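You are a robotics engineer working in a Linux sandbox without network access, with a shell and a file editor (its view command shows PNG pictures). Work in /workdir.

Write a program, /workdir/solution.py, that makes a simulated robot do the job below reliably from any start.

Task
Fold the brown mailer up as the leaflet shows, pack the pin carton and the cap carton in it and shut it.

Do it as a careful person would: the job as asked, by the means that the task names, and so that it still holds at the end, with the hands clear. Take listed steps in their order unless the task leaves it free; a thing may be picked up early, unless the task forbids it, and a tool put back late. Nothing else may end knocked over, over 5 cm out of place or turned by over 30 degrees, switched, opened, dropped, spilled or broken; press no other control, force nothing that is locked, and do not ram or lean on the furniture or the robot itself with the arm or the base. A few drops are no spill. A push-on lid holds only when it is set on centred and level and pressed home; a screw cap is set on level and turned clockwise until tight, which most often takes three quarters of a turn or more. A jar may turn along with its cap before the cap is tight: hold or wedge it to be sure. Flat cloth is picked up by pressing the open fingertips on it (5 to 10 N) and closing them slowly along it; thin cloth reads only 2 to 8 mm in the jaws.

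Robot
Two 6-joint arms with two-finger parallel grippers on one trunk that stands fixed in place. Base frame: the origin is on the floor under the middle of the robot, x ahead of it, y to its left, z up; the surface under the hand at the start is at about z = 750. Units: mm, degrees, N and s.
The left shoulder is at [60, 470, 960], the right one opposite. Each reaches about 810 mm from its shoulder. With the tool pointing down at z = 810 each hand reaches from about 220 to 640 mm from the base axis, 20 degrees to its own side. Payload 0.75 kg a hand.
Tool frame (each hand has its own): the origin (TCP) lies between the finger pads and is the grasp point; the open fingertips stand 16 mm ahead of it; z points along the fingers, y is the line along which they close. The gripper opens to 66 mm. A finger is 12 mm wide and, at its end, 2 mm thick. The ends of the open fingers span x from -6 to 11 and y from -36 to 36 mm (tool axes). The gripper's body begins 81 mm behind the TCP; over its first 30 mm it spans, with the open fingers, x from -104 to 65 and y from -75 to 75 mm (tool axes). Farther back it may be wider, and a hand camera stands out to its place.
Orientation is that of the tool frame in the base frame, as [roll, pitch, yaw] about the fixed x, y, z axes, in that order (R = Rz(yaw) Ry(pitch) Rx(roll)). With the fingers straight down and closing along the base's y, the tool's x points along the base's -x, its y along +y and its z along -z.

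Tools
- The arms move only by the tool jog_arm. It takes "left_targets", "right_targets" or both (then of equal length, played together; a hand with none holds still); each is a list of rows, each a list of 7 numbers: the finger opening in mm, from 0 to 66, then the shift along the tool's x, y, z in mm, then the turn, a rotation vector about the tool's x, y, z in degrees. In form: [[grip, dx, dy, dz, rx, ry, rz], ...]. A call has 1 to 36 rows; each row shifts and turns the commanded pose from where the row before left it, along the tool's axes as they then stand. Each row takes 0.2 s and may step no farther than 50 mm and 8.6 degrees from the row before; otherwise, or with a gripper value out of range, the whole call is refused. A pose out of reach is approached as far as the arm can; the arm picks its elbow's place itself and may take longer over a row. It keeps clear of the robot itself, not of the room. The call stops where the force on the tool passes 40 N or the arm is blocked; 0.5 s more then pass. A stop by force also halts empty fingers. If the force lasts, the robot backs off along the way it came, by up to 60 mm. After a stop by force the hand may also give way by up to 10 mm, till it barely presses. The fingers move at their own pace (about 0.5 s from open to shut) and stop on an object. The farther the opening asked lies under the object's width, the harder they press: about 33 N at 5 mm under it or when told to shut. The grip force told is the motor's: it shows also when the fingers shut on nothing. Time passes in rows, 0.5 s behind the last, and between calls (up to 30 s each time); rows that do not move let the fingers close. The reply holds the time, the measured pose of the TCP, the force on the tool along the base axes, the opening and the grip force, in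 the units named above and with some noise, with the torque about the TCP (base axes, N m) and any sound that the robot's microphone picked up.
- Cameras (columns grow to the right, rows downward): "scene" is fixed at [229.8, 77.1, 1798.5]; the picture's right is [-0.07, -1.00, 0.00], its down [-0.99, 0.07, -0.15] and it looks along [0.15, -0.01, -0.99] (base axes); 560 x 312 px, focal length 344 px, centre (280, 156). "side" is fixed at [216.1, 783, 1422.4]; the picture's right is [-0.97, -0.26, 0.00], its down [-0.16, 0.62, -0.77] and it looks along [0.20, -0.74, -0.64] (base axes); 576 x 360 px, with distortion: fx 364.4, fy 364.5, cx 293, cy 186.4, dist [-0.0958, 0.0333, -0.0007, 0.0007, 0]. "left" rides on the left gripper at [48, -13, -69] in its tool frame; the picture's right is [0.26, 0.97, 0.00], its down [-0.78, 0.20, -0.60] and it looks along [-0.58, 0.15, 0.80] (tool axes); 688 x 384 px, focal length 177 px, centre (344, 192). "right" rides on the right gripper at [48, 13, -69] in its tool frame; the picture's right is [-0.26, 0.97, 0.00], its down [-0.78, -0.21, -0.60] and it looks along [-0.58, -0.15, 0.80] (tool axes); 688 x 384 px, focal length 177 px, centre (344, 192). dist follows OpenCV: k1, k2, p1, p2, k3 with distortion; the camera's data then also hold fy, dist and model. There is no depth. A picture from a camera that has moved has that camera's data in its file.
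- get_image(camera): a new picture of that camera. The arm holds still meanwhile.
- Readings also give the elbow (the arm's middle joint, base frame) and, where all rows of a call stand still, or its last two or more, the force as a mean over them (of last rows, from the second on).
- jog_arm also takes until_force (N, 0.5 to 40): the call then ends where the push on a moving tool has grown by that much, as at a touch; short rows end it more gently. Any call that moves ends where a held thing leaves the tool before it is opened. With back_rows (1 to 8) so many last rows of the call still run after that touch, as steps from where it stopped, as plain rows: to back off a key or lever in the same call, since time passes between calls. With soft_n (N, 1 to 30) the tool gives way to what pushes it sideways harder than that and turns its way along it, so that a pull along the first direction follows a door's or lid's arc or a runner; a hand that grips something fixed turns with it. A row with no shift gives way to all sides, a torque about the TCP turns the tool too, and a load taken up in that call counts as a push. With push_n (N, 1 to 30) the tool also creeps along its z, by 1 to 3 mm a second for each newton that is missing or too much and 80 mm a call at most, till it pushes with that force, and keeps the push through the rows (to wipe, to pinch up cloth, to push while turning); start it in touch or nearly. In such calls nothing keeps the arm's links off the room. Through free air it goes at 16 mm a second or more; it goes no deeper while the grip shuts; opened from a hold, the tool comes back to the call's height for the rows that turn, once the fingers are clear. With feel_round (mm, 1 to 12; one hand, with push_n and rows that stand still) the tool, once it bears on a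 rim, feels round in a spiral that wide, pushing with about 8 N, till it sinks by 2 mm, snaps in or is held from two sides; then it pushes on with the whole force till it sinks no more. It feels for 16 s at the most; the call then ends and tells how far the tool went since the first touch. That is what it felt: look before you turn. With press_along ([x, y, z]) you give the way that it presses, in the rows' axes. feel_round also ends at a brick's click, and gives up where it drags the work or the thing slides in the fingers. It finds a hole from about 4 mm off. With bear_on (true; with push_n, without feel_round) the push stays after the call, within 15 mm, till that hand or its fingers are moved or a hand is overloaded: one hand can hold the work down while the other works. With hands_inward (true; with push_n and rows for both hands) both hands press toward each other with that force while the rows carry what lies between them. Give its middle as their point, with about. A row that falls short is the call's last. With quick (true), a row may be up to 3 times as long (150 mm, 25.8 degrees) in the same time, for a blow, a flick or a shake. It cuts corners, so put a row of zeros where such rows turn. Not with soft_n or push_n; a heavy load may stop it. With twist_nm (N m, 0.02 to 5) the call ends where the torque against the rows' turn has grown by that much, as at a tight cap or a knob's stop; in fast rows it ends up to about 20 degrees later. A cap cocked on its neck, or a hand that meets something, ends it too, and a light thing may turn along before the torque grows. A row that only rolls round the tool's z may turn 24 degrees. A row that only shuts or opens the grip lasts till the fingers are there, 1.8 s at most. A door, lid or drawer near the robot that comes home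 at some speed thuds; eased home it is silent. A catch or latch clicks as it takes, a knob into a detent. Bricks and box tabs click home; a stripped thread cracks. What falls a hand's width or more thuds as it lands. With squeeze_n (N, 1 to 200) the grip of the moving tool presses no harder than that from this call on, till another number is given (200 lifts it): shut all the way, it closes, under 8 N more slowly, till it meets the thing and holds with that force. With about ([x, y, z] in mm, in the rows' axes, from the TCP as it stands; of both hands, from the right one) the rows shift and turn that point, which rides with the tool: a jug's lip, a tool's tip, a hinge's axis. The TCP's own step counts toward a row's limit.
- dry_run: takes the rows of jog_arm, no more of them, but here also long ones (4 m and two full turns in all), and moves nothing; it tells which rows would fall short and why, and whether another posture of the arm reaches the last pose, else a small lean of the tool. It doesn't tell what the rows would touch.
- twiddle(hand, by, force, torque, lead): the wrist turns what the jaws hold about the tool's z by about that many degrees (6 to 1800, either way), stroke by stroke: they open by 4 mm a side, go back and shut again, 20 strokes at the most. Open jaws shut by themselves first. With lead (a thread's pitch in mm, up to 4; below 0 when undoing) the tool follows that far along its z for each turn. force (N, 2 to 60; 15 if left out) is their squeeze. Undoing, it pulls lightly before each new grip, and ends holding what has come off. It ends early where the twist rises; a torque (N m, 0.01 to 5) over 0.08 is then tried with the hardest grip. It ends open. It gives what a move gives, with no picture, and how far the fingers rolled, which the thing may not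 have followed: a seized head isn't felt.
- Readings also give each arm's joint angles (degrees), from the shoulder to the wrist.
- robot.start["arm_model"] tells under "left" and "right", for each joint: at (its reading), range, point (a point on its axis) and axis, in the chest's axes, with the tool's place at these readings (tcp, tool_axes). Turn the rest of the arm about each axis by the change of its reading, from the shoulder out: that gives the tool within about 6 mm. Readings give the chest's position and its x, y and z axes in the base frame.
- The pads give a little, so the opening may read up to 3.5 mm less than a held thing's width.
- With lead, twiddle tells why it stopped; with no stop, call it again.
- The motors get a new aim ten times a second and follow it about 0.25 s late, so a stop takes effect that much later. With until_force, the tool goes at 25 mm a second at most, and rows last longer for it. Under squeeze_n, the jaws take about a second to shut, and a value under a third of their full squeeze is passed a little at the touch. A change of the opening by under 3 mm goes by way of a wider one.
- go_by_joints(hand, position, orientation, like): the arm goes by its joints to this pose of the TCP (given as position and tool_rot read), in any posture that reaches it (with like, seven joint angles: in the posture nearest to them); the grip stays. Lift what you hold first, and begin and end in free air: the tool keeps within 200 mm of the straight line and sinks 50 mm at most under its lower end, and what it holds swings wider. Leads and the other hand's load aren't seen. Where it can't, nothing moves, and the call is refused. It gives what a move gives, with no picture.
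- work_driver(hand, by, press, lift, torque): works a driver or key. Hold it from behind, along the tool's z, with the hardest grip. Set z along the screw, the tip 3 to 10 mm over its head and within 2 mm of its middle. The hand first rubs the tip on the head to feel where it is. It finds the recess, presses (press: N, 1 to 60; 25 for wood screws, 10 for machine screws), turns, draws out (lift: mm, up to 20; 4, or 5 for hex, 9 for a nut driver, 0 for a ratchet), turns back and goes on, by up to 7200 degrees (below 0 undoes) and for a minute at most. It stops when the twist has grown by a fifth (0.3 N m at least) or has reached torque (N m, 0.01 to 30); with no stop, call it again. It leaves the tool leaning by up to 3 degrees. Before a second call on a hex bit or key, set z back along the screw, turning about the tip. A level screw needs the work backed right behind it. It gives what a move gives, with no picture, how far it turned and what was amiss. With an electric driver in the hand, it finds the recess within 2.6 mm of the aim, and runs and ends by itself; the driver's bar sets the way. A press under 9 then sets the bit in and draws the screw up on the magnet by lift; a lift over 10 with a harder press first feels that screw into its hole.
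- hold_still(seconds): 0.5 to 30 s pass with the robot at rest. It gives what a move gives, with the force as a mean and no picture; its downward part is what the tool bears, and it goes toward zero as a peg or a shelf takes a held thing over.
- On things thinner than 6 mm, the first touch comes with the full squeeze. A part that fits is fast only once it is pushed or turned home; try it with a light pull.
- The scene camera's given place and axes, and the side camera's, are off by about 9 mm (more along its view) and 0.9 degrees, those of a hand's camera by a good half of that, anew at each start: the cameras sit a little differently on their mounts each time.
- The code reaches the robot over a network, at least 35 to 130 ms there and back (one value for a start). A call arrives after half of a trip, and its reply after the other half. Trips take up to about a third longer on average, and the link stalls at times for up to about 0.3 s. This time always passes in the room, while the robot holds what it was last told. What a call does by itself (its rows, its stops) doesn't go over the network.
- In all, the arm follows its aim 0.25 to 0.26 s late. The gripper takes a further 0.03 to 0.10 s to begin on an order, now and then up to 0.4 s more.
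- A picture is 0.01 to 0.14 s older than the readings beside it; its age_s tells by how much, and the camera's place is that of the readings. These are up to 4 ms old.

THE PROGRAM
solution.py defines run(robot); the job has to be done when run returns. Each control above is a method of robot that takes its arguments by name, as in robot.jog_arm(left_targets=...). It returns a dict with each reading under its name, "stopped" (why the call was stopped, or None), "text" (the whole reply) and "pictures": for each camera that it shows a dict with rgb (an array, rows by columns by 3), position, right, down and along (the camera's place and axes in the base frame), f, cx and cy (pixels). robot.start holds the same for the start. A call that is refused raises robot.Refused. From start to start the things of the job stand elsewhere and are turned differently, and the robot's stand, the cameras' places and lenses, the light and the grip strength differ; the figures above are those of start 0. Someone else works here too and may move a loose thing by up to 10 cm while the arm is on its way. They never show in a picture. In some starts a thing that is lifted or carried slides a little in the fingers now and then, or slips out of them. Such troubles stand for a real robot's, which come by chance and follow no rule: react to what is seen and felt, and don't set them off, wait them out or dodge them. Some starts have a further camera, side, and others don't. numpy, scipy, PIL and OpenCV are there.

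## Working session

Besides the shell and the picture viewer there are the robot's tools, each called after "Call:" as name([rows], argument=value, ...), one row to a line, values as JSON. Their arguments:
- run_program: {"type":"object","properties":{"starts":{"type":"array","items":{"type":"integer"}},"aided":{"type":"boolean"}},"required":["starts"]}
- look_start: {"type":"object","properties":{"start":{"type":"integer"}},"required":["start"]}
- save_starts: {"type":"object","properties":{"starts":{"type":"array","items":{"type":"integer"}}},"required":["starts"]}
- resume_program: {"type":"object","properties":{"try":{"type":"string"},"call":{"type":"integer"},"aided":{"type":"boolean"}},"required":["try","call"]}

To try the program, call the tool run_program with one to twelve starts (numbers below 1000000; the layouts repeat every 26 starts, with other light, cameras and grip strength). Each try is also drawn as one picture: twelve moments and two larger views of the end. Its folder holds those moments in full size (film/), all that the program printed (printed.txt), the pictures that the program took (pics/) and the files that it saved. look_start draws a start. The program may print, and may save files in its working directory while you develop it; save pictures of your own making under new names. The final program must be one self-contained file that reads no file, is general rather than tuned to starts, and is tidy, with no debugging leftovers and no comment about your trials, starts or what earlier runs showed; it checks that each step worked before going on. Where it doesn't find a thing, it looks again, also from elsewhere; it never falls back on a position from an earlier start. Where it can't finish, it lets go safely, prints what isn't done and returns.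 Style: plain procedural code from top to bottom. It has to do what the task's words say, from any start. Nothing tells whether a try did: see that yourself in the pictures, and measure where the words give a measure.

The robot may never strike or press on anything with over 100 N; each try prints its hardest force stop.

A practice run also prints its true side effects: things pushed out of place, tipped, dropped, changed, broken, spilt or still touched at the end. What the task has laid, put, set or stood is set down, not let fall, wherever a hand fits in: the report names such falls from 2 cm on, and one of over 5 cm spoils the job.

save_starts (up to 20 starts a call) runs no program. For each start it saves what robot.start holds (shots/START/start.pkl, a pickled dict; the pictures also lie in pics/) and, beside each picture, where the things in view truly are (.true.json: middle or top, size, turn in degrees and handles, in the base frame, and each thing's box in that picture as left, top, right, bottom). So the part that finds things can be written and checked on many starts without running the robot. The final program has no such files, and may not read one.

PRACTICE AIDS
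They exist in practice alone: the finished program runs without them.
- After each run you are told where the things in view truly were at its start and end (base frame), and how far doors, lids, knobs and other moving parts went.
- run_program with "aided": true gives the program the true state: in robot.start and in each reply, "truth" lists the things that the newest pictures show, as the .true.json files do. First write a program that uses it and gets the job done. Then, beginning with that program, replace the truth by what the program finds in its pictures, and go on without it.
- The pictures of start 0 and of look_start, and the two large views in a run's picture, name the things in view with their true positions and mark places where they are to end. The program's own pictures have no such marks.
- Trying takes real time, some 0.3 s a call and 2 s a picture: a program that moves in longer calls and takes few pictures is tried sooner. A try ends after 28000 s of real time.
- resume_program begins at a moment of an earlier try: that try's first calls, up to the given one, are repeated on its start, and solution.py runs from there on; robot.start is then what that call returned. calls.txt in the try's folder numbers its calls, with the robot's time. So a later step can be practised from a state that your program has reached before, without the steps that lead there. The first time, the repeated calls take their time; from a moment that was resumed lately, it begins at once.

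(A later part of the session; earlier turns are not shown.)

```bash
cd /workdir; ls; wc -l src/*.py tools/*.py; cat src/a_core.py
```

```text
__pycache__
mk.sh
pics
runs
shots
solution.py
src
start0
tools
view
  245 src/a_core.py
  280 src/b_see.py
  245 src/c_fold.py
   59 src/z_dev.py
   12 tools/cal1.py
   34 tools/cal2.py
   14 tools/cal3.py
   18 tools/cal4.py
   69 tools/clear.py
   18 tools/geo.py
   68 tools/lib0.py
  141 tools/lib1.py
   56 tools/mock.py
   12 tools/mont.py
   17 tools/shape.py
   16 tools/t1.py
   26 tools/t2.py
   13 tools/t3.py
    5 tools/t4.py
    9 tools/t5.py
   15 tools/t6.py
   19 tools/v.py
   84 tools/vis.py
 1475 total
import re

import numpy as np
import cv2
from scipy.ndimage import map_coordinates
from scipy.optimize import least_squares
from scipy.spatial.transform import Rotation

# ---------------------------------------------------------------- the arms

TABLE = 750.0
UPPER_ARM, FOREARM, HAND = 305.9, 300.0, 199.8
SIDE = {'left': 1, 'right': -1}
OTHER = {'left': 'right', 'right': 'left'}
GIVE = np.array([1.2, 0.22, 0.23, 4.0, 1.2, 4.0])           # degrees a joint yields per N m
UP = np.array([0.0, 0.0, 1.0])
STATE = {}


class Trouble(Exception):
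    """A step did not work."""


def turn(vector):
    return Rotation.from_rotvec(np.array(vector, float), degrees=True).as_matrix()


def turn_of(matrix):
    return Rotation.from_matrix(matrix).as_rotvec(degrees=True)


def heading(degrees):
    return np.array([np.cos(np.radians(degrees)), np.sin(np.radians(degrees)), 0.0])


def shoulder(hand):
    return np.array([60.0, 470.0 * SIDE[hand], 960.0])


def forward(hand, q):
    """TCP pose at the joint angles q, with a point on each joint's axis and the axis itself."""
    waist = turn([0, 0, q[0]])
    elbow = shoulder(hand) + UPPER_ARM * (waist @ turn([0, q[1] + 11.31 - 90, 0]))[:, 0]
    fore = waist @ turn([0, q[1] + q[2] - 90, 0])
    wrist = elbow + FOREARM * fore[:, 0]
    rolled = fore @ turn([q[3], 0, 0])
    end = rolled @ turn([0, q[4], 0]) @ turn([q[5], 0, 0])
    points = np.array([shoulder(hand), shoulder(hand), elbow, wrist, wrist, wrist])
    axes = np.array([UP, waist[:, 1], waist[:, 1], fore[:, 0], rolled[:, 1], end[:, 0]])
    return wrist + HAND * end[:, 0], np.stack([-end[:, 2], end[:, 1], end[:, 0]], 1), points, axes


def inverse(hand, position, rotation):
    """Joint angles for a TCP pose, elbow up and wrist bent down."""
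    wrist = position - HAND * rotation[:, 2] - shoulder(hand)
    reach = min(np.linalg.norm(wrist), UPPER_ARM + FOREARM - 0.01)
    rise = np.degrees(np.arctan2(wrist[2], np.hypot(wrist[0], wrist[1])))
    upper = rise + np.degrees(np.arccos((UPPER_ARM ** 2 + reach ** 2 - FOREARM ** 2) / (2 * UPPER_ARM * reach)))
    lower = rise - np.degrees(np.arccos((FOREARM ** 2 + reach ** 2 - UPPER_ARM ** 2) / (2 * FOREARM * reach)))
    waist = np.degrees(np.arctan2(wrist[1], wrist[0]))
    m = (turn([0, 0, waist]) @ turn([0, -lower, 0])).T @ np.stack([rotation[:, 2], rotation[:, 1], -rotation[:, 0]], 1)
    bends = np.degrees([np.arctan2(m[1, 0], -m[2, 0]), np.arccos(np.clip(m[0, 0], -1, 1)), np.arctan2(m[0, 1], m[0, 2])])
    return np.array([waist, 90 - 11.31 - upper, upper + 11.31 - lower, *bends])


def slack(hand, q):
    """How far each joint sags from its aim under the arm's weight, and how far it trails when moving, in degrees."""
    position, _, points, axes = forward(hand, q)
    elbow, wrist = points[2], points[3]
    weights = [(7.8, (points[0] + elbow) / 2), (7.4, (elbow + wrist) / 2), (7.8, (wrist + position) / 2 - 15 * axes[5])]
    at_shoulder, at_elbow = (sum(weight * np.cross(UP, centre - points[joint]) @ axes[joint] / 1000
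                                 for weight, centre in weights[joint - 1:]) for joint in (1, 2))
    return (np.array([0, 0.171 * at_shoulder, 0.15 * at_elbow, 0, 0.05, 0]),
            np.array([0.25, 0.1 * at_shoulder, 0.15 * at_elbow, 0.12, 0.12, 0.3]))


def comfortable(q):
    return q[1] < 68 and 22 < q[2] < 172 and abs(q[3]) < 168 and 10 < q[4] < 120 and abs(q[5]) < 168


def read_pose(hand):
    reply = STATE['reply']
    return np.array(reply[hand + '_position']), Rotation.from_euler('xyz', reply[hand + '_tool_rot'], degrees=True).as_matrix()


def true_joints(hand):
    return inverse(hand, *read_pose(hand)) + STATE[hand]['offsets']


def to_base(point):
    x, y, yaw = STATE['box']
    return np.array([x, y, TABLE]) + turn([0, 0, yaw]) @ np.array(point, float)


def to_box(point):
    x, y, yaw = STATE['box']
    return turn([0, 0, -yaw]) @ (np.array(point, float) - [x, y, TABLE])


def box_axes():
    return turn([0, 0, STATE['box'][2]])


def tilted(towards, lean, camera=180):
    """Tool orientation in the mailer's axes: camera towards one heading, then the body leaning towards another."""
    x = heading(camera)
    return turn(lean * heading(towards + 90)) @ np.stack([x, np.cross(x, UP), -UP], 1)


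def fingertip(finger, grip):
    """The end of one finger (finger is +1 or -1 along the tool's y), or the point between both (0), in tool axes."""
    return np.array([3.0, finger * (grip / 2 + 1), 16.0])


def where(hand, finger=0):
    """Where a fingertip is now, in the mailer's frame."""
    position, rotation = forward(hand, true_joints(hand))[:2]
    return to_box(position + rotation @ fingertip(finger, STATE['reply'][hand + '_grip_width']))


def felt(hand):
    return box_axes().T @ np.array(STATE['reply'][hand + '_ft_force'])


def aim_again(hand, aim):
    """Set a hand's commanded pose outright; after a stop the robot has put it wherever the hand was."""
    q = inverse(hand, *aim)
    flip = -SIDE[hand]
    STATE['reply'] = STATE['robot'].go_by_joints(
        hand=hand, position=aim[0].tolist(), orientation=Rotation.from_matrix(aim[1]).as_euler('xyz', degrees=True).tolist(),
        like=[float(v) for v in (flip * q[0], q[1], 0, q[2], flip * q[3], q[4], flip * q[5])])
    STATE[hand]['aim'] = aim
    return not STATE['reply']['stopped']


def play(hand, aims):
    """Send the arm through a list of (joint angles, finger opening)."""
    rows, poses = [], []
    aim = STATE[hand]['aim']
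    for q, opening in aims:
        target = forward(hand, q)[:2]
        shift, twist = target[0] - aim[0], turn_of(aim[1].T @ target[1])
        parts = int(max(np.linalg.norm(shift) / 48, np.linalg.norm(twist) / 8.4)) + 1
        for _ in range(parts):
            rows.append([float(v) for v in (opening, *(aim[1].T @ shift / parts), *(twist / parts))])
            aim = (aim[0] + shift / parts, aim[1] @ turn(twist / parts))
            poses.append(aim)
    done = 0
    while done < len(rows):
        reply = STATE['reply'] = STATE['robot'].jog_arm(**{hand + '_targets': rows[done:done + 36]})
        if 'left the tool' in (reply['stopped'] or ''):
            done += int(re.search(r'row (\d+)', reply['stopped']).group(1))
            tell('lost', hand)
            if not any(aim_again(hand, poses[done - 1]) and aim_again(OTHER[hand], STATE[OTHER[hand]]['aim']) for _ in range(5)):
                stopped(hand)
        elif reply['stopped'] or 'out of reach' in reply['text']:
            stopped(hand)
        else:
            done += 36
    STATE[hand]['aim'] = aim


def jump(hand, point, rotation, finger=0, grip=None):
    """Go by the joints, through free air, to put a fingertip at a point of the mailer's frame."""
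    arm = STATE[hand]
    grip = arm['grip'] if grip is None else grip
    rotation = box_axes() @ rotation
    position = to_base(point) - rotation @ fingertip(finger, grip)
    q = inverse(hand, position, rotation)
    DEVHOOK(hand, q, None)
    if not comfortable(q):
        raise Trouble('the %s hand cannot reach there' % hand)
    first, last = inverse(hand, *arm['aim']), q - arm['offsets'] - slack(hand, q)[0]
    count = int(max(np.linalg.norm(position - arm['goal'][0]) / 40, np.linalg.norm(last - first) / 7.5)) + 2
    arm.update(goal=(position, rotation), grip=grip, push=np.zeros(3))
    play(hand, [(each, grip) for each in np.linspace(first, last, count + 1)[1:]])


def stopped(hand):
    """After a stop the robot aims at where its hands are."""
    for each in SIDE:
        STATE[each].update(aim=read_pose(each), goal=forward(each, true_joints(each))[:2], push=np.zeros(3))
    raise Trouble('the %s hand was stopped: %s' % (hand, STATE['reply']['stopped'] or 'out of reach'))


def way(point=None, rotation=None, grip=None, push=None):
    """A waypoint in the mailer's frame; what is left out stays as it was. push is the force to exert there."""
    return point, rotation, grip, push


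def move(hand, ways, finger=0, pace=20.0):
    """Lead a fingertip through the waypoints, pace mm a row, making up for the joints' sag, friction and give."""
    arm = STATE[hand]
    position, rotation = arm['goal']
    grip, push = arm['grip'], arm['push']
    stations = []
    for point, new_rotation, new_grip, new_push in ways:
        start = position + rotation @ fingertip(finger, grip)
        shift = np.zeros(3) if point is None else to_base(point) - start
        twist = np.zeros(3) if new_rotation is None else turn_of(box_axes() @ new_rotation @ rotation.T)
        widen = 0 if new_grip is None else new_grip - grip
        more = np.zeros(3) if new_push is None else box_axes() @ np.array(new_push, float) - push
        count = int(np.ceil(max(np.linalg.norm(shift) / pace, np.linalg.norm(twist) / min(6, pace / 1.5),
                                np.linalg.norm(more) / 4, abs(widen) / (pace if finger else 30), 0.1)))
        for share in np.arange(1, count + 1) / count:
            turned = turn(share * twist) @ rotation
            tip = start + share * shift
            stations.append((tip - turned @ fingertip(finger, grip + share * widen), turned, grip + share * widen, push + share * more, tip))
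        position, rotation, grip, push = stations[-1][:4]
    DEVHOOK(hand, stations, finger)
    before = true_joints(hand)
    last = inverse(hand, *arm['goal'])
    drive = np.zeros(6)
    aims = []
    for position, rotation, grip, push, tip in stations:
        q = inverse(hand, position, rotation)
        if not comfortable(q):
            raise Trouble('the %s hand cannot reach there' % hand)
        points, axes = forward(hand, q)[2:]
        drive = np.clip(drive + (q - (last if arm['push'].any() else before)) / 0.12, -1, 1)
        sag, trail = slack(hand, q)
        rest = q - arm['offsets'] - sag + GIVE * (np.cross(tip - points, push) * axes).sum(1) / 1000
        aims.append((rest + drive * trail, grip))
        before = last = q
    arm.update(goal=(position, rotation), grip=grip, push=push)
    play(hand, aims + [aims[-1], (rest, grip)])


def squeeze(hand, grip, newtons):
    """Bring the fingers to an opening without moving the hand; from now on they press no harder than this."""
    STATE[hand]['grip'] = grip
    STATE['reply'] = STATE['robot'].jog_arm(**{hand + '_targets': [[float(grip), 0, 0, 0, 0, 0, 0]] * 2}, squeeze_n=newtons)


def pause(seconds):
    STATE['reply'] = STATE['robot'].hold_still(seconds=seconds)


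def wake(robot):
    STATE.clear()
    STATE.update(robot=robot, reply=robot.start, box=np.zeros(3), angles={})
    for hand in SIDE:
        STATE[hand] = dict(offsets=np.zeros(6), mount=np.zeros(6), aim=read_pose(hand), goal=read_pose(hand),
                           grip=66.0, push=np.zeros(3))
```

```bash
cd /workdir; cat src/c_fold.py; cat src/z_dev.py
```

```text
# ---------------------------------------------------------------- folding

def on_flap(crease, outwards, radius, angle, behind=0.0):
    """A point of a flap that is hinged on the table at crease and lay towards outwards; behind is off its outer face."""
    out, angle = heading(outwards), np.radians(angle)
    return (np.array([*crease, CARD / 2]) + radius * (np.cos(angle) * out + np.sin(angle) * UP)
            + behind * (np.sin(angle) * out - np.cos(angle) * UP))


def hold(hand, spot, rotation, force=16, grip=0):
    """Press the fingertips on the card, so that it stays put while the other hand folds."""
    spot = np.array([*spot, CARD])
    move(hand, [way(spot + 10 * UP - 25 * rotation[:, 2], rotation, grip)], pace=35)
    move(hand, [way(spot + 8 * UP)], pace=12)
    move(hand, [way(spot, push=-force * UP)], pace=3)


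def let_go(hand, rise=40):
    move(hand, [way(push=np.zeros(3)), way(where(hand) + 10 * UP),
                way(where(hand) + 10 * UP - rise * box_axes().T @ STATE[hand]['goal'][1][:, 2])], pace=15)


def swing(outwards, angle, along=0.0, across=0.0):
    """A vector given along a rising flap, from its crease outwards, and across it, the way it folds."""
    out, angle = heading(outwards), np.radians(angle)
    return along * (np.cos(angle) * out + np.sin(angle) * UP) + across * (np.cos(angle) * UP - np.sin(angle) * out)


def peel(hand, crease, outwards, length, rotation, force):
    """Bend a flat flap up a little: the lower fingertip slides along the table, leans on its edge and lifts it by friction."""
    out = heading(outwards)
    finger = -1 if rotation[2, 1] > 0 else 1
    edge = on_flap(crease, outwards, length + 1, 0)
    move(hand, [way(edge + 10 * out + 30 * UP, rotation, 66)], finger, pace=35)
    move(hand, [way(edge + 10 * out + 6 * UP)], finger, pace=12)
    move(hand, [way(edge + 9 * out - UP, push=-3 * UP)], finger, pace=3)
    tell('down', hand, finger)
    bias = (where(hand, finger) - edge)[2] * UP
    move(hand, [way(edge + bias, push=-3 * UP - 2.5 * out), way(push=-2.5 * UP - (force + 1.5) * out)], finger, pace=3)
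    tell('edge', hand, finger)
    bias += (where(hand, finger) - edge) @ out * out
    move(hand, [way(edge + bias), way(edge + bias + 4 * UP, push=-force * out)], finger, pace=1)
    tell('lift', hand, finger)
    move(hand, [way(on_flap(crease, outwards, length + 1, angle) + bias, push=swing(outwards, angle, -force, 1))
                for angle in range(8, 49, 4)], finger, pace=2.5)
    sunk = (edge + bias - where(hand, finger)) @ swing(outwards, 48, 1) + (length + 1) * (1 - np.cos(np.radians(48)))
    tell('peel %.1f' % sunk, hand, finger)
    pause(2)
    move(hand, [way(push=np.zeros(3)), way(on_flap(crease, outwards, length + 18, 36))], finger, pace=10)
    tell('set', hand, finger)
    return sunk < 5


def handle(panel, point, inwards, angles, flip=1):
    """The pose of a hand that pinches a panel at a point of the flat blank, fingers pointing towards inwards."""
    rotation, origin = panel_poses(angles)[panel]
    along = heading(inwards)
    return rotation @ [*point, CARD / 2] + origin, rotation @ np.stack([np.cross(flip * UP, along), flip * UP, along], 1)



def on_panel(panel, point, angles, behind=0.0):
    """Where a point of the flat blank is at these fold angles; behind is off the panel's outer face."""
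    rotation, origin = panel_poses(angles)[panel]
    return rotation @ [*point, -behind] + origin


def own(hand, towards, lean, camera):
    """A tool orientation given for the left hand, mirrored for the right one."""
    return tilted(SIDE[hand] * towards, lean, SIDE[hand] * camera)


def slide(hand, box):
    """Drag the mailer to another place with the fingertips that press on it."""
    point, rotation = where(hand), box_axes().T @ STATE[hand]['goal'][1]
    push = box_axes().T @ STATE[hand]['push']
    before = to_base(point)
    STATE['box'] = np.array(box, float)
    point[2] = CARD
    off = point - to_box(before)
    move(hand, [way(point, rotation, push=-7 * UP + 4 * off / np.linalg.norm(off))], pace=6)
    move(hand, [way(push=push)]); tell('slid', hand)


def fold_front_wall():
    crease = (-51.5, 28)
    jump('right', (-110, -150, 130), tilted(180, 6, -90), 1)
    move('right', [way((-112, 28, 70))], 1, pace=40)
    move('left', [way(push=(-2, 0, -17))])
    peel('right', crease, 180, 58.9, tilted(180, 6, -90), 4.5)
    move('left', [way(push=-15 * UP)])
    move('right', [way((-122, 28, 20), tilted(180, 14, -90)), way((-120, 28, 5))], 1, pace=10); tell('low', 'right', 1)

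    def at(angle):
        lean, grip = (np.interp(angle, [5, 40, 70, 115], values) for values in ([18, 30, 38, 50], [66, 66, 55, 26]))
        return way(on_flap(crease, 180, 47, angle), tilted(180, lean, -90), grip, swing(180, angle, 0, angle / 70))

    move('right', [at(angle) for angle in range(4, 45, 5)], 1, pace=5); tell('44', 'right', 1)
    move('right', [at(angle) for angle in range(50, 146, 5)], 1, pace=7); tell('140', 'right', 1)
    pause(8)
    move('right', [way(on_flap(crease, 180, 52, 115, 2), push=np.zeros(3), grip=50), way(on_flap(crease, 180, 60, 80, 6), grip=66),
                   way((-90, 10, 110))], 1, pace=12); tell('front', 'right', 1)
    STATE['angles']['front wall'] = 82


def fold_back_wall():
    def grasp(angle, inwards):
        angles = {'back wall': angle, 'lid': np.interp(angle, [60, 140], [0, -5]), 'right wing': np.interp(angle, [0, 70], [45, 0])}
        return handle('right wing', (170, -87), inwards, angles, -1)

    jump('left', (150, 60, 110), tilted(90, 40))
    hold('left', (168, 20), tilted(90, 40), 18)
    jump('right', (173, -150, 110), tilted(-90, 35), -1)
    peel('right', (175, -76.9), -90, 49.5, tilted(-90, 35), 7)
    move('right', [way((160, -170, 90), grip=44)], -1)
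    point, rotation = grasp(0, 80)
    jump('right', (160, -170, 90), rotation, 1)
    move('right', [way((168, -143, 8))], 1, pace=15)
    move('right', [way((168, -140, 0), push=-2 * UP), way((170, -105, 0)), way((170, -95, 4), push=np.zeros(3)), way((170, -86, 7)),
                   way(grip=10)], 1, pace=5)
    move('right', [way(point, rotation, 0)], pace=5); tell('clamp', 'right')
    let_go('left', 70)
    move('left', [way((0, 142, 60), own('left', 90, 40, 90), 66)], pace=30)
    hold('left', (0, 142), own('left', 90, 40, 90), 15, 66)
    move('right', [way(*grasp(angle, 80)) for angle in range(5, 26, 5)]
         + [way(grip=10), way(), way(), way(*grasp(30, 110)), way(grip=0), way(), way()]
         + [way(*grasp(angle, 110), push=swing(0, angle, 0, angle / 70)) for angle in range(35, 146, 5)], pace=11); tell('140', 'right')
    pause(8)
    move('right', [way(*grasp(angle, 110), push=np.zeros(3)) for angle in range(140, 80, -5)] + [way(grip=40), way((60, -190, 160))], pace=15); tell('back', 'right')
    STATE['angles'].update({'back wall': 82, 'right wing': 12})
    rest('right')
    let_go('left', 20)
    move('left', [way((0, 190, 60), own('left', 90, 44, 180), 0), way((20, 130, 35))])
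    hold('left', (20, 76), own('left', 93, 46, 180), 14)


def pin_floor(hand, spot=(-4, 50), lean=25):
    spot = (spot[0], spot[1] * SIDE[hand])
    rotation = own(hand, 114, lean, 0)
    jump(hand, (-30, 110 * SIDE[hand], 130), rotation)
    move(hand, [way(np.array([*spot, CARD]) - 80 * rotation[:, 2], grip=0)], pace=35)
    hold(hand, spot, rotation, 14)


def pin_side(hand):
    rotation = own(hand, 90, 40, 90)
    jump(hand, (0, 220 * SIDE[hand], 110), rotation, grip=66)
    hold(hand, (0, 146 * SIDE[hand]), rotation, 15, 66)


def press_back_wall(hand):
    side = SIDE[hand]

    def at(angle, b=66, behind=4, rise=0, force=0):
        towards, lean = (np.interp(angle, [80, 105, 140], values) for values in ([60, 48, 40], [57, 48, 30]))
        return way(on_panel('back wall', (103, side * b), {'back wall': angle}, behind) + rise * UP, own(hand, towards, lean, 180), 0,
                   swing(0, angle, 0, force))

    start = min(STATE['angles']['back wall'], 82)
    jump(hand, (20, 240 * side, 130), own(hand, 70, 50, 180), grip=0)
    move(hand, [at(start, 190, 22, 30), at(start, 120, 20), at(start, 66, 14)], pace=25); tell('behind', hand)
    move(hand, [at(angle, force=angle / 100) for angle in range(int(start), 141, 6)], pace=6); tell('140', hand)
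    move(hand, [way(where(hand) + swing(0, 140, 0, 10), push=swing(0, 158, 0, 18))], pace=3); tell('147', hand)
    pause(10)
    move(hand, [at(angle) for angle in range(140, 85, -6)] + [at(84, 66, 12), at(84, 130, 18), at(84, 200, 20, 50)], pace=15); tell('back', hand)
    STATE['angles']['back wall'] = 88


def fold_ear(hand, end):
    panel, side = hand + ' %s ear' % end, SIDE[hand]

    def at(angle, behind=4, shift=(0, 0, 0)):
        radius = np.interp(angle, [30, 80, 110, 145], [31, 26, 30, 38])
        spot = (51.5 + np.interp(angle, [-10, 60, 150], [10, 19, 13]) if end == 'back' else -65, side * (84.8 + radius))
        towards = np.interp(angle, [0, 60], [78, 106])
        rotation = own(hand, towards, 54, towards - 3) if end == 'back' else own(hand, np.interp(angle, [0, 60], [98, 90]), 47, 195)
        return way(on_panel(panel, spot, {**STATE['angles'], panel: angle}, behind) + np.array(shift) * [1, side, 1], rotation, 0)

    jump(hand, *at(-20, 30, (0, 120, 90))[:2], grip=0)
    move(hand, [at(-20, 30, (0, 80, 45)), at(-20, 30, (0, 40, 8)), at(-20, 30, (0, 9, 0))], pace=30)
    for first in range(-18, 120, 56):
        move(hand, [at(angle) for angle in range(first, first + 57, 8)], pace=7); tell('%d' % (first + 56), hand)
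    STATE['angles'][panel] = 84
    pause(7)
    move(hand, [at(125, 6), at(105, 7), at(85, 8), at(76, 12, (0, 12, 2)), at(76, 12, (0, 80, 55)), at(76, 12, (0, 120, 100))], pace=12); tell(panel, hand)


def clamp_front_wall(hand, angle):
    """Pinch the front wall from above and press it down, which holds the box and leaves its inside free."""
    side = SIDE[hand]
    point, rotation = handle('front wall', (-88, 34 * side), -32 * side, {'front wall': angle}, side)
    back = -rotation[:, 2]
    jump(hand, point + 130 * back + [-10, 0, 0], rotation, grip=50)
    move(hand, [way(point + 70 * back + [-6, 0, 0])], pace=30)
    move(hand, [way(point + 16 * rotation[:, 2])], pace=15)
    move(hand, [way(grip=12), way(grip=0), way(), way()], pace=10); tell('clamp', hand)
    move(hand, [way(push=-19 * UP)]); tell('press', hand)
    STATE['angles']['front wall'] = angle


def straighten_front_wall(hand):
    point, rotation = handle('front wall', (-88, 34 * SIDE[hand]), -32 * SIDE[hand], {'front wall': 91}, SIDE[hand])
    move(hand, [way(point + 16 * rotation[:, 2], rotation)], pace=2)


def release_front_wall(hand):
    back = -box_axes().T @ STATE[hand]['goal'][1][:, 2]
    move(hand, [way(push=np.zeros(3)), way(grip=40), way(), way(where(hand) + 75 * back), way(where(hand) + 130 * back)], pace=20)


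def prop_back_wall(hand):
    """Push the lid's wing forwards until the back wall stands upright."""
    side = SIDE[hand]

    def at(angle, b=100, behind=5):
        return way(on_panel('lid', (172, side * b), {'back wall': angle}, behind), own(hand, 72, 62, 180), 0)

    jump(hand, *at(62, 210)[:2], grip=0)
    move(hand, [at(62)], pace=25)
    move(hand, [at(80), at(95)], pace=7); tell('prop', hand)
    move(hand, [at(80)], pace=2)
    move(hand, [at(72), at(72, 210)], pace=25); tell('nudged', hand)


def roll_side_wall(hand, peeled=False):
    side = SIDE[hand]
    inner, outer = hand + ' inner wall', hand + ' outer wall'
    finger = -side

    def at(up, top, over, reach, lean, tilt, grip):
        point = on_panel(inner, (0, (154 + reach) * side), {outer: up, hand + ' wall top': top, inner: over}, 1)
        if up == 90:
            grip = min(55, (90 - side * point[1]) / np.cos(np.radians(lean)) - 2)
        return way(point, turn([0, -tilt, 0]) @ own(hand, 90, lean, 180), grip)

    if not peeled:
        any(peel(hand, (-26, 152 * side), 90 * side, 58, own(hand, 90, 30, 180), 5) for _ in range(2))
        move(hand, [way((-10, 230 * side, 40), own(hand, 90, 46, 180), 0), way((-10, 222 * side, 7))], finger, pace=15); tell('low', hand, finger)
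        mark('low' + hand)
    move(hand, [at(*each) for each in ((0, 0, 9, 46, 46, 0, 0), (6, 4, 30, 44, 46, 0, 0), (25, 9, 38, 42, 46, 0, 0), (50, 12, 50, 40, 48, 0, 0),
                                       (64, 12, 62, 38, 48, 0, 55), (72, 12, 78, 36, 48, 0, 50), (90, 12, 82, 35, 35, 6, 0))], finger, pace=7); tell('over', hand, finger)
    for each in ((90, 12, 104, 35, 27, 12, 0), (90, 12, 125, 37, 20, 18, 0), (90, 30, 125, 37, 12, 25, 0)):
        move(hand, [at(*each)], finger, pace=5); tell('comb', hand, finger)
    mark('comb')

# ================= development only
import pickle, glob
np.set_printoptions(suppress=True, precision=1, linewidth=150)
DEV = dict(n=0, log=[], truth={})
class Proxy:
    def __init__(s, r): s.r = r; s.start = r.start; s.Refused = r.Refused
    def __getattr__(s, k):
        def call(**kw):
            r = getattr(s.r, k)(**kw); DEV['n'] += 1
            DEV['truth'] = {t['name']: t for t in r.get('truth', [])} or DEV['truth']
            if k == 'get_image':
                pickle.dump((r, {a: b for a, b in STATE.items() if a not in ('robot', 'reply')}), open('p%d_%s.pkl' % (DEV['n'], kw['camera']), 'wb'))
            else:
                snd = [l[:200] for l in r['text'].split('\n') if any(w in l.lower() for w in ('sound', 'heard', 'short', 'reach', 'clear of'))]
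                if snd: print('   #', DEV['n'], *snd)
                DEV['log'].append((DEV['n'], k, {h: dict(STATE[h]) for h in SIDE}, {a: b for a, b in r.items() if a not in ('pictures', 'text')}))
            return r
        return call
SH = {'left':'L','right':'R','front':'f','back':'b','outer':'out','inner':'in','wall':'','ear':'e','top':'top','lid':'lid','wing':'w','tuck':'tuck','flap':''}
def f0(v, n=0): return '(' + ' '.join('%.*f' % (n, x) for x in v) + ')'
def parts():
    o = []; s = ''
    for n, t in DEV['truth'].items():
        if 'now' in t and abs(t['now']) > 1: o.append(''.join(SH[w] for w in n.split()[2:]) + '=%d' % round(t['now']))
        elif n == 'brown mailer':
            q = to_box(t['centre']); s = '[%d %d %d y%d%s] ' % (round(q[0]), round(q[1]), round(q[2]), round(t['yaw'] + 90 - STATE['box'][2]), ' t%d' % t['tilt'] if t['tilt'] > 1 else '')
    return s + ' '.join(sorted(o))
def tell(tag='', h=None, finger=0):
    s = '%d %s' % (DEV['n'], tag)
    if h:
        p, R = STATE[h]['goal']; g = to_box(p + R @ fingertip(finger, STATE[h]['grip'])); w = where(h, finger)
        s += ' %s%s e%s F%s' % (h[0], f0(w), f0(w - g, 1), f0(felt(h)))
        if STATE[h]['grip'] < STATE['reply'][h + '_grip_width'] - 1: s += ' g%.1f' % STATE['reply'][h + '_grip_width']
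    print(s, parts())
def ang(n): return DEV['truth'].get('brown mailer '+n,{}).get('now',-999)
def pic(c, tag=''):
    STATE['robot'].get_image(camera=c); tell('pic ' + c + ' ' + tag)
def mark(name):
    pickle.dump(({a: b for a, b in STATE.items() if a not in ('robot', 'reply')}, DEV['n']), open('mark_%s.pkl' % name, 'wb')); print('== mark', name, 'call', DEV['n'])
def resume(robot, run, name):
    st, DEV['n'] = pickle.load(open(glob.glob('/workdir/runs/%03d_*/mark_%s.pkl' % (run, name))[0], 'rb'))
    STATE.update(st); STATE.update(robot=Proxy(robot), reply=robot.start); DEV['truth'] = {t['name']: t for t in robot.start.get('truth', [])}
def begin(robot):
    wake(Proxy(robot)); note_cameras(); DEV['truth'] = {t['name']: t for t in robot.start.get('truth', [])}
def run(robot):
    try: trial(robot)
    except Trouble as e: print('TROUBLE', e); tell()
    finally: pickle.dump(DEV['log'], open('log.pkl', 'wb'))
def dry(hand, point, R, grip, finger):
    R = box_axes() @ R; p = to_base(point) - R @ fingertip(finger, grip); p0, R0 = read_pose(hand)
    r = STATE['robot'].r.dry_run(**{hand + '_targets': [[float(grip), *map(float, R0.T @ (p - p0)), *map(float, turn_of(R0.T @ R))]]})
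    return r['text']
def retruth(off=(2,0)):
    t = DEV['truth']['brown mailer']; STATE['box'] = np.array([t['centre'][0]+off[0], t['centre'][1]+off[1], t['yaw']+90.])
def DEVHOOK(*a): pass
def resume_pic(robot, run, n):
    st = pickle.load(open(glob.glob('/workdir/runs/%03d_*/p%d_*.pkl' % (run, n))[0], 'rb'))[1]; DEV['n'] = n
    STATE.update(st); STATE.update(robot=Proxy(robot), reply=robot.start); DEV['truth'] = {t['name']: t for t in robot.start.get('truth', [])}
```

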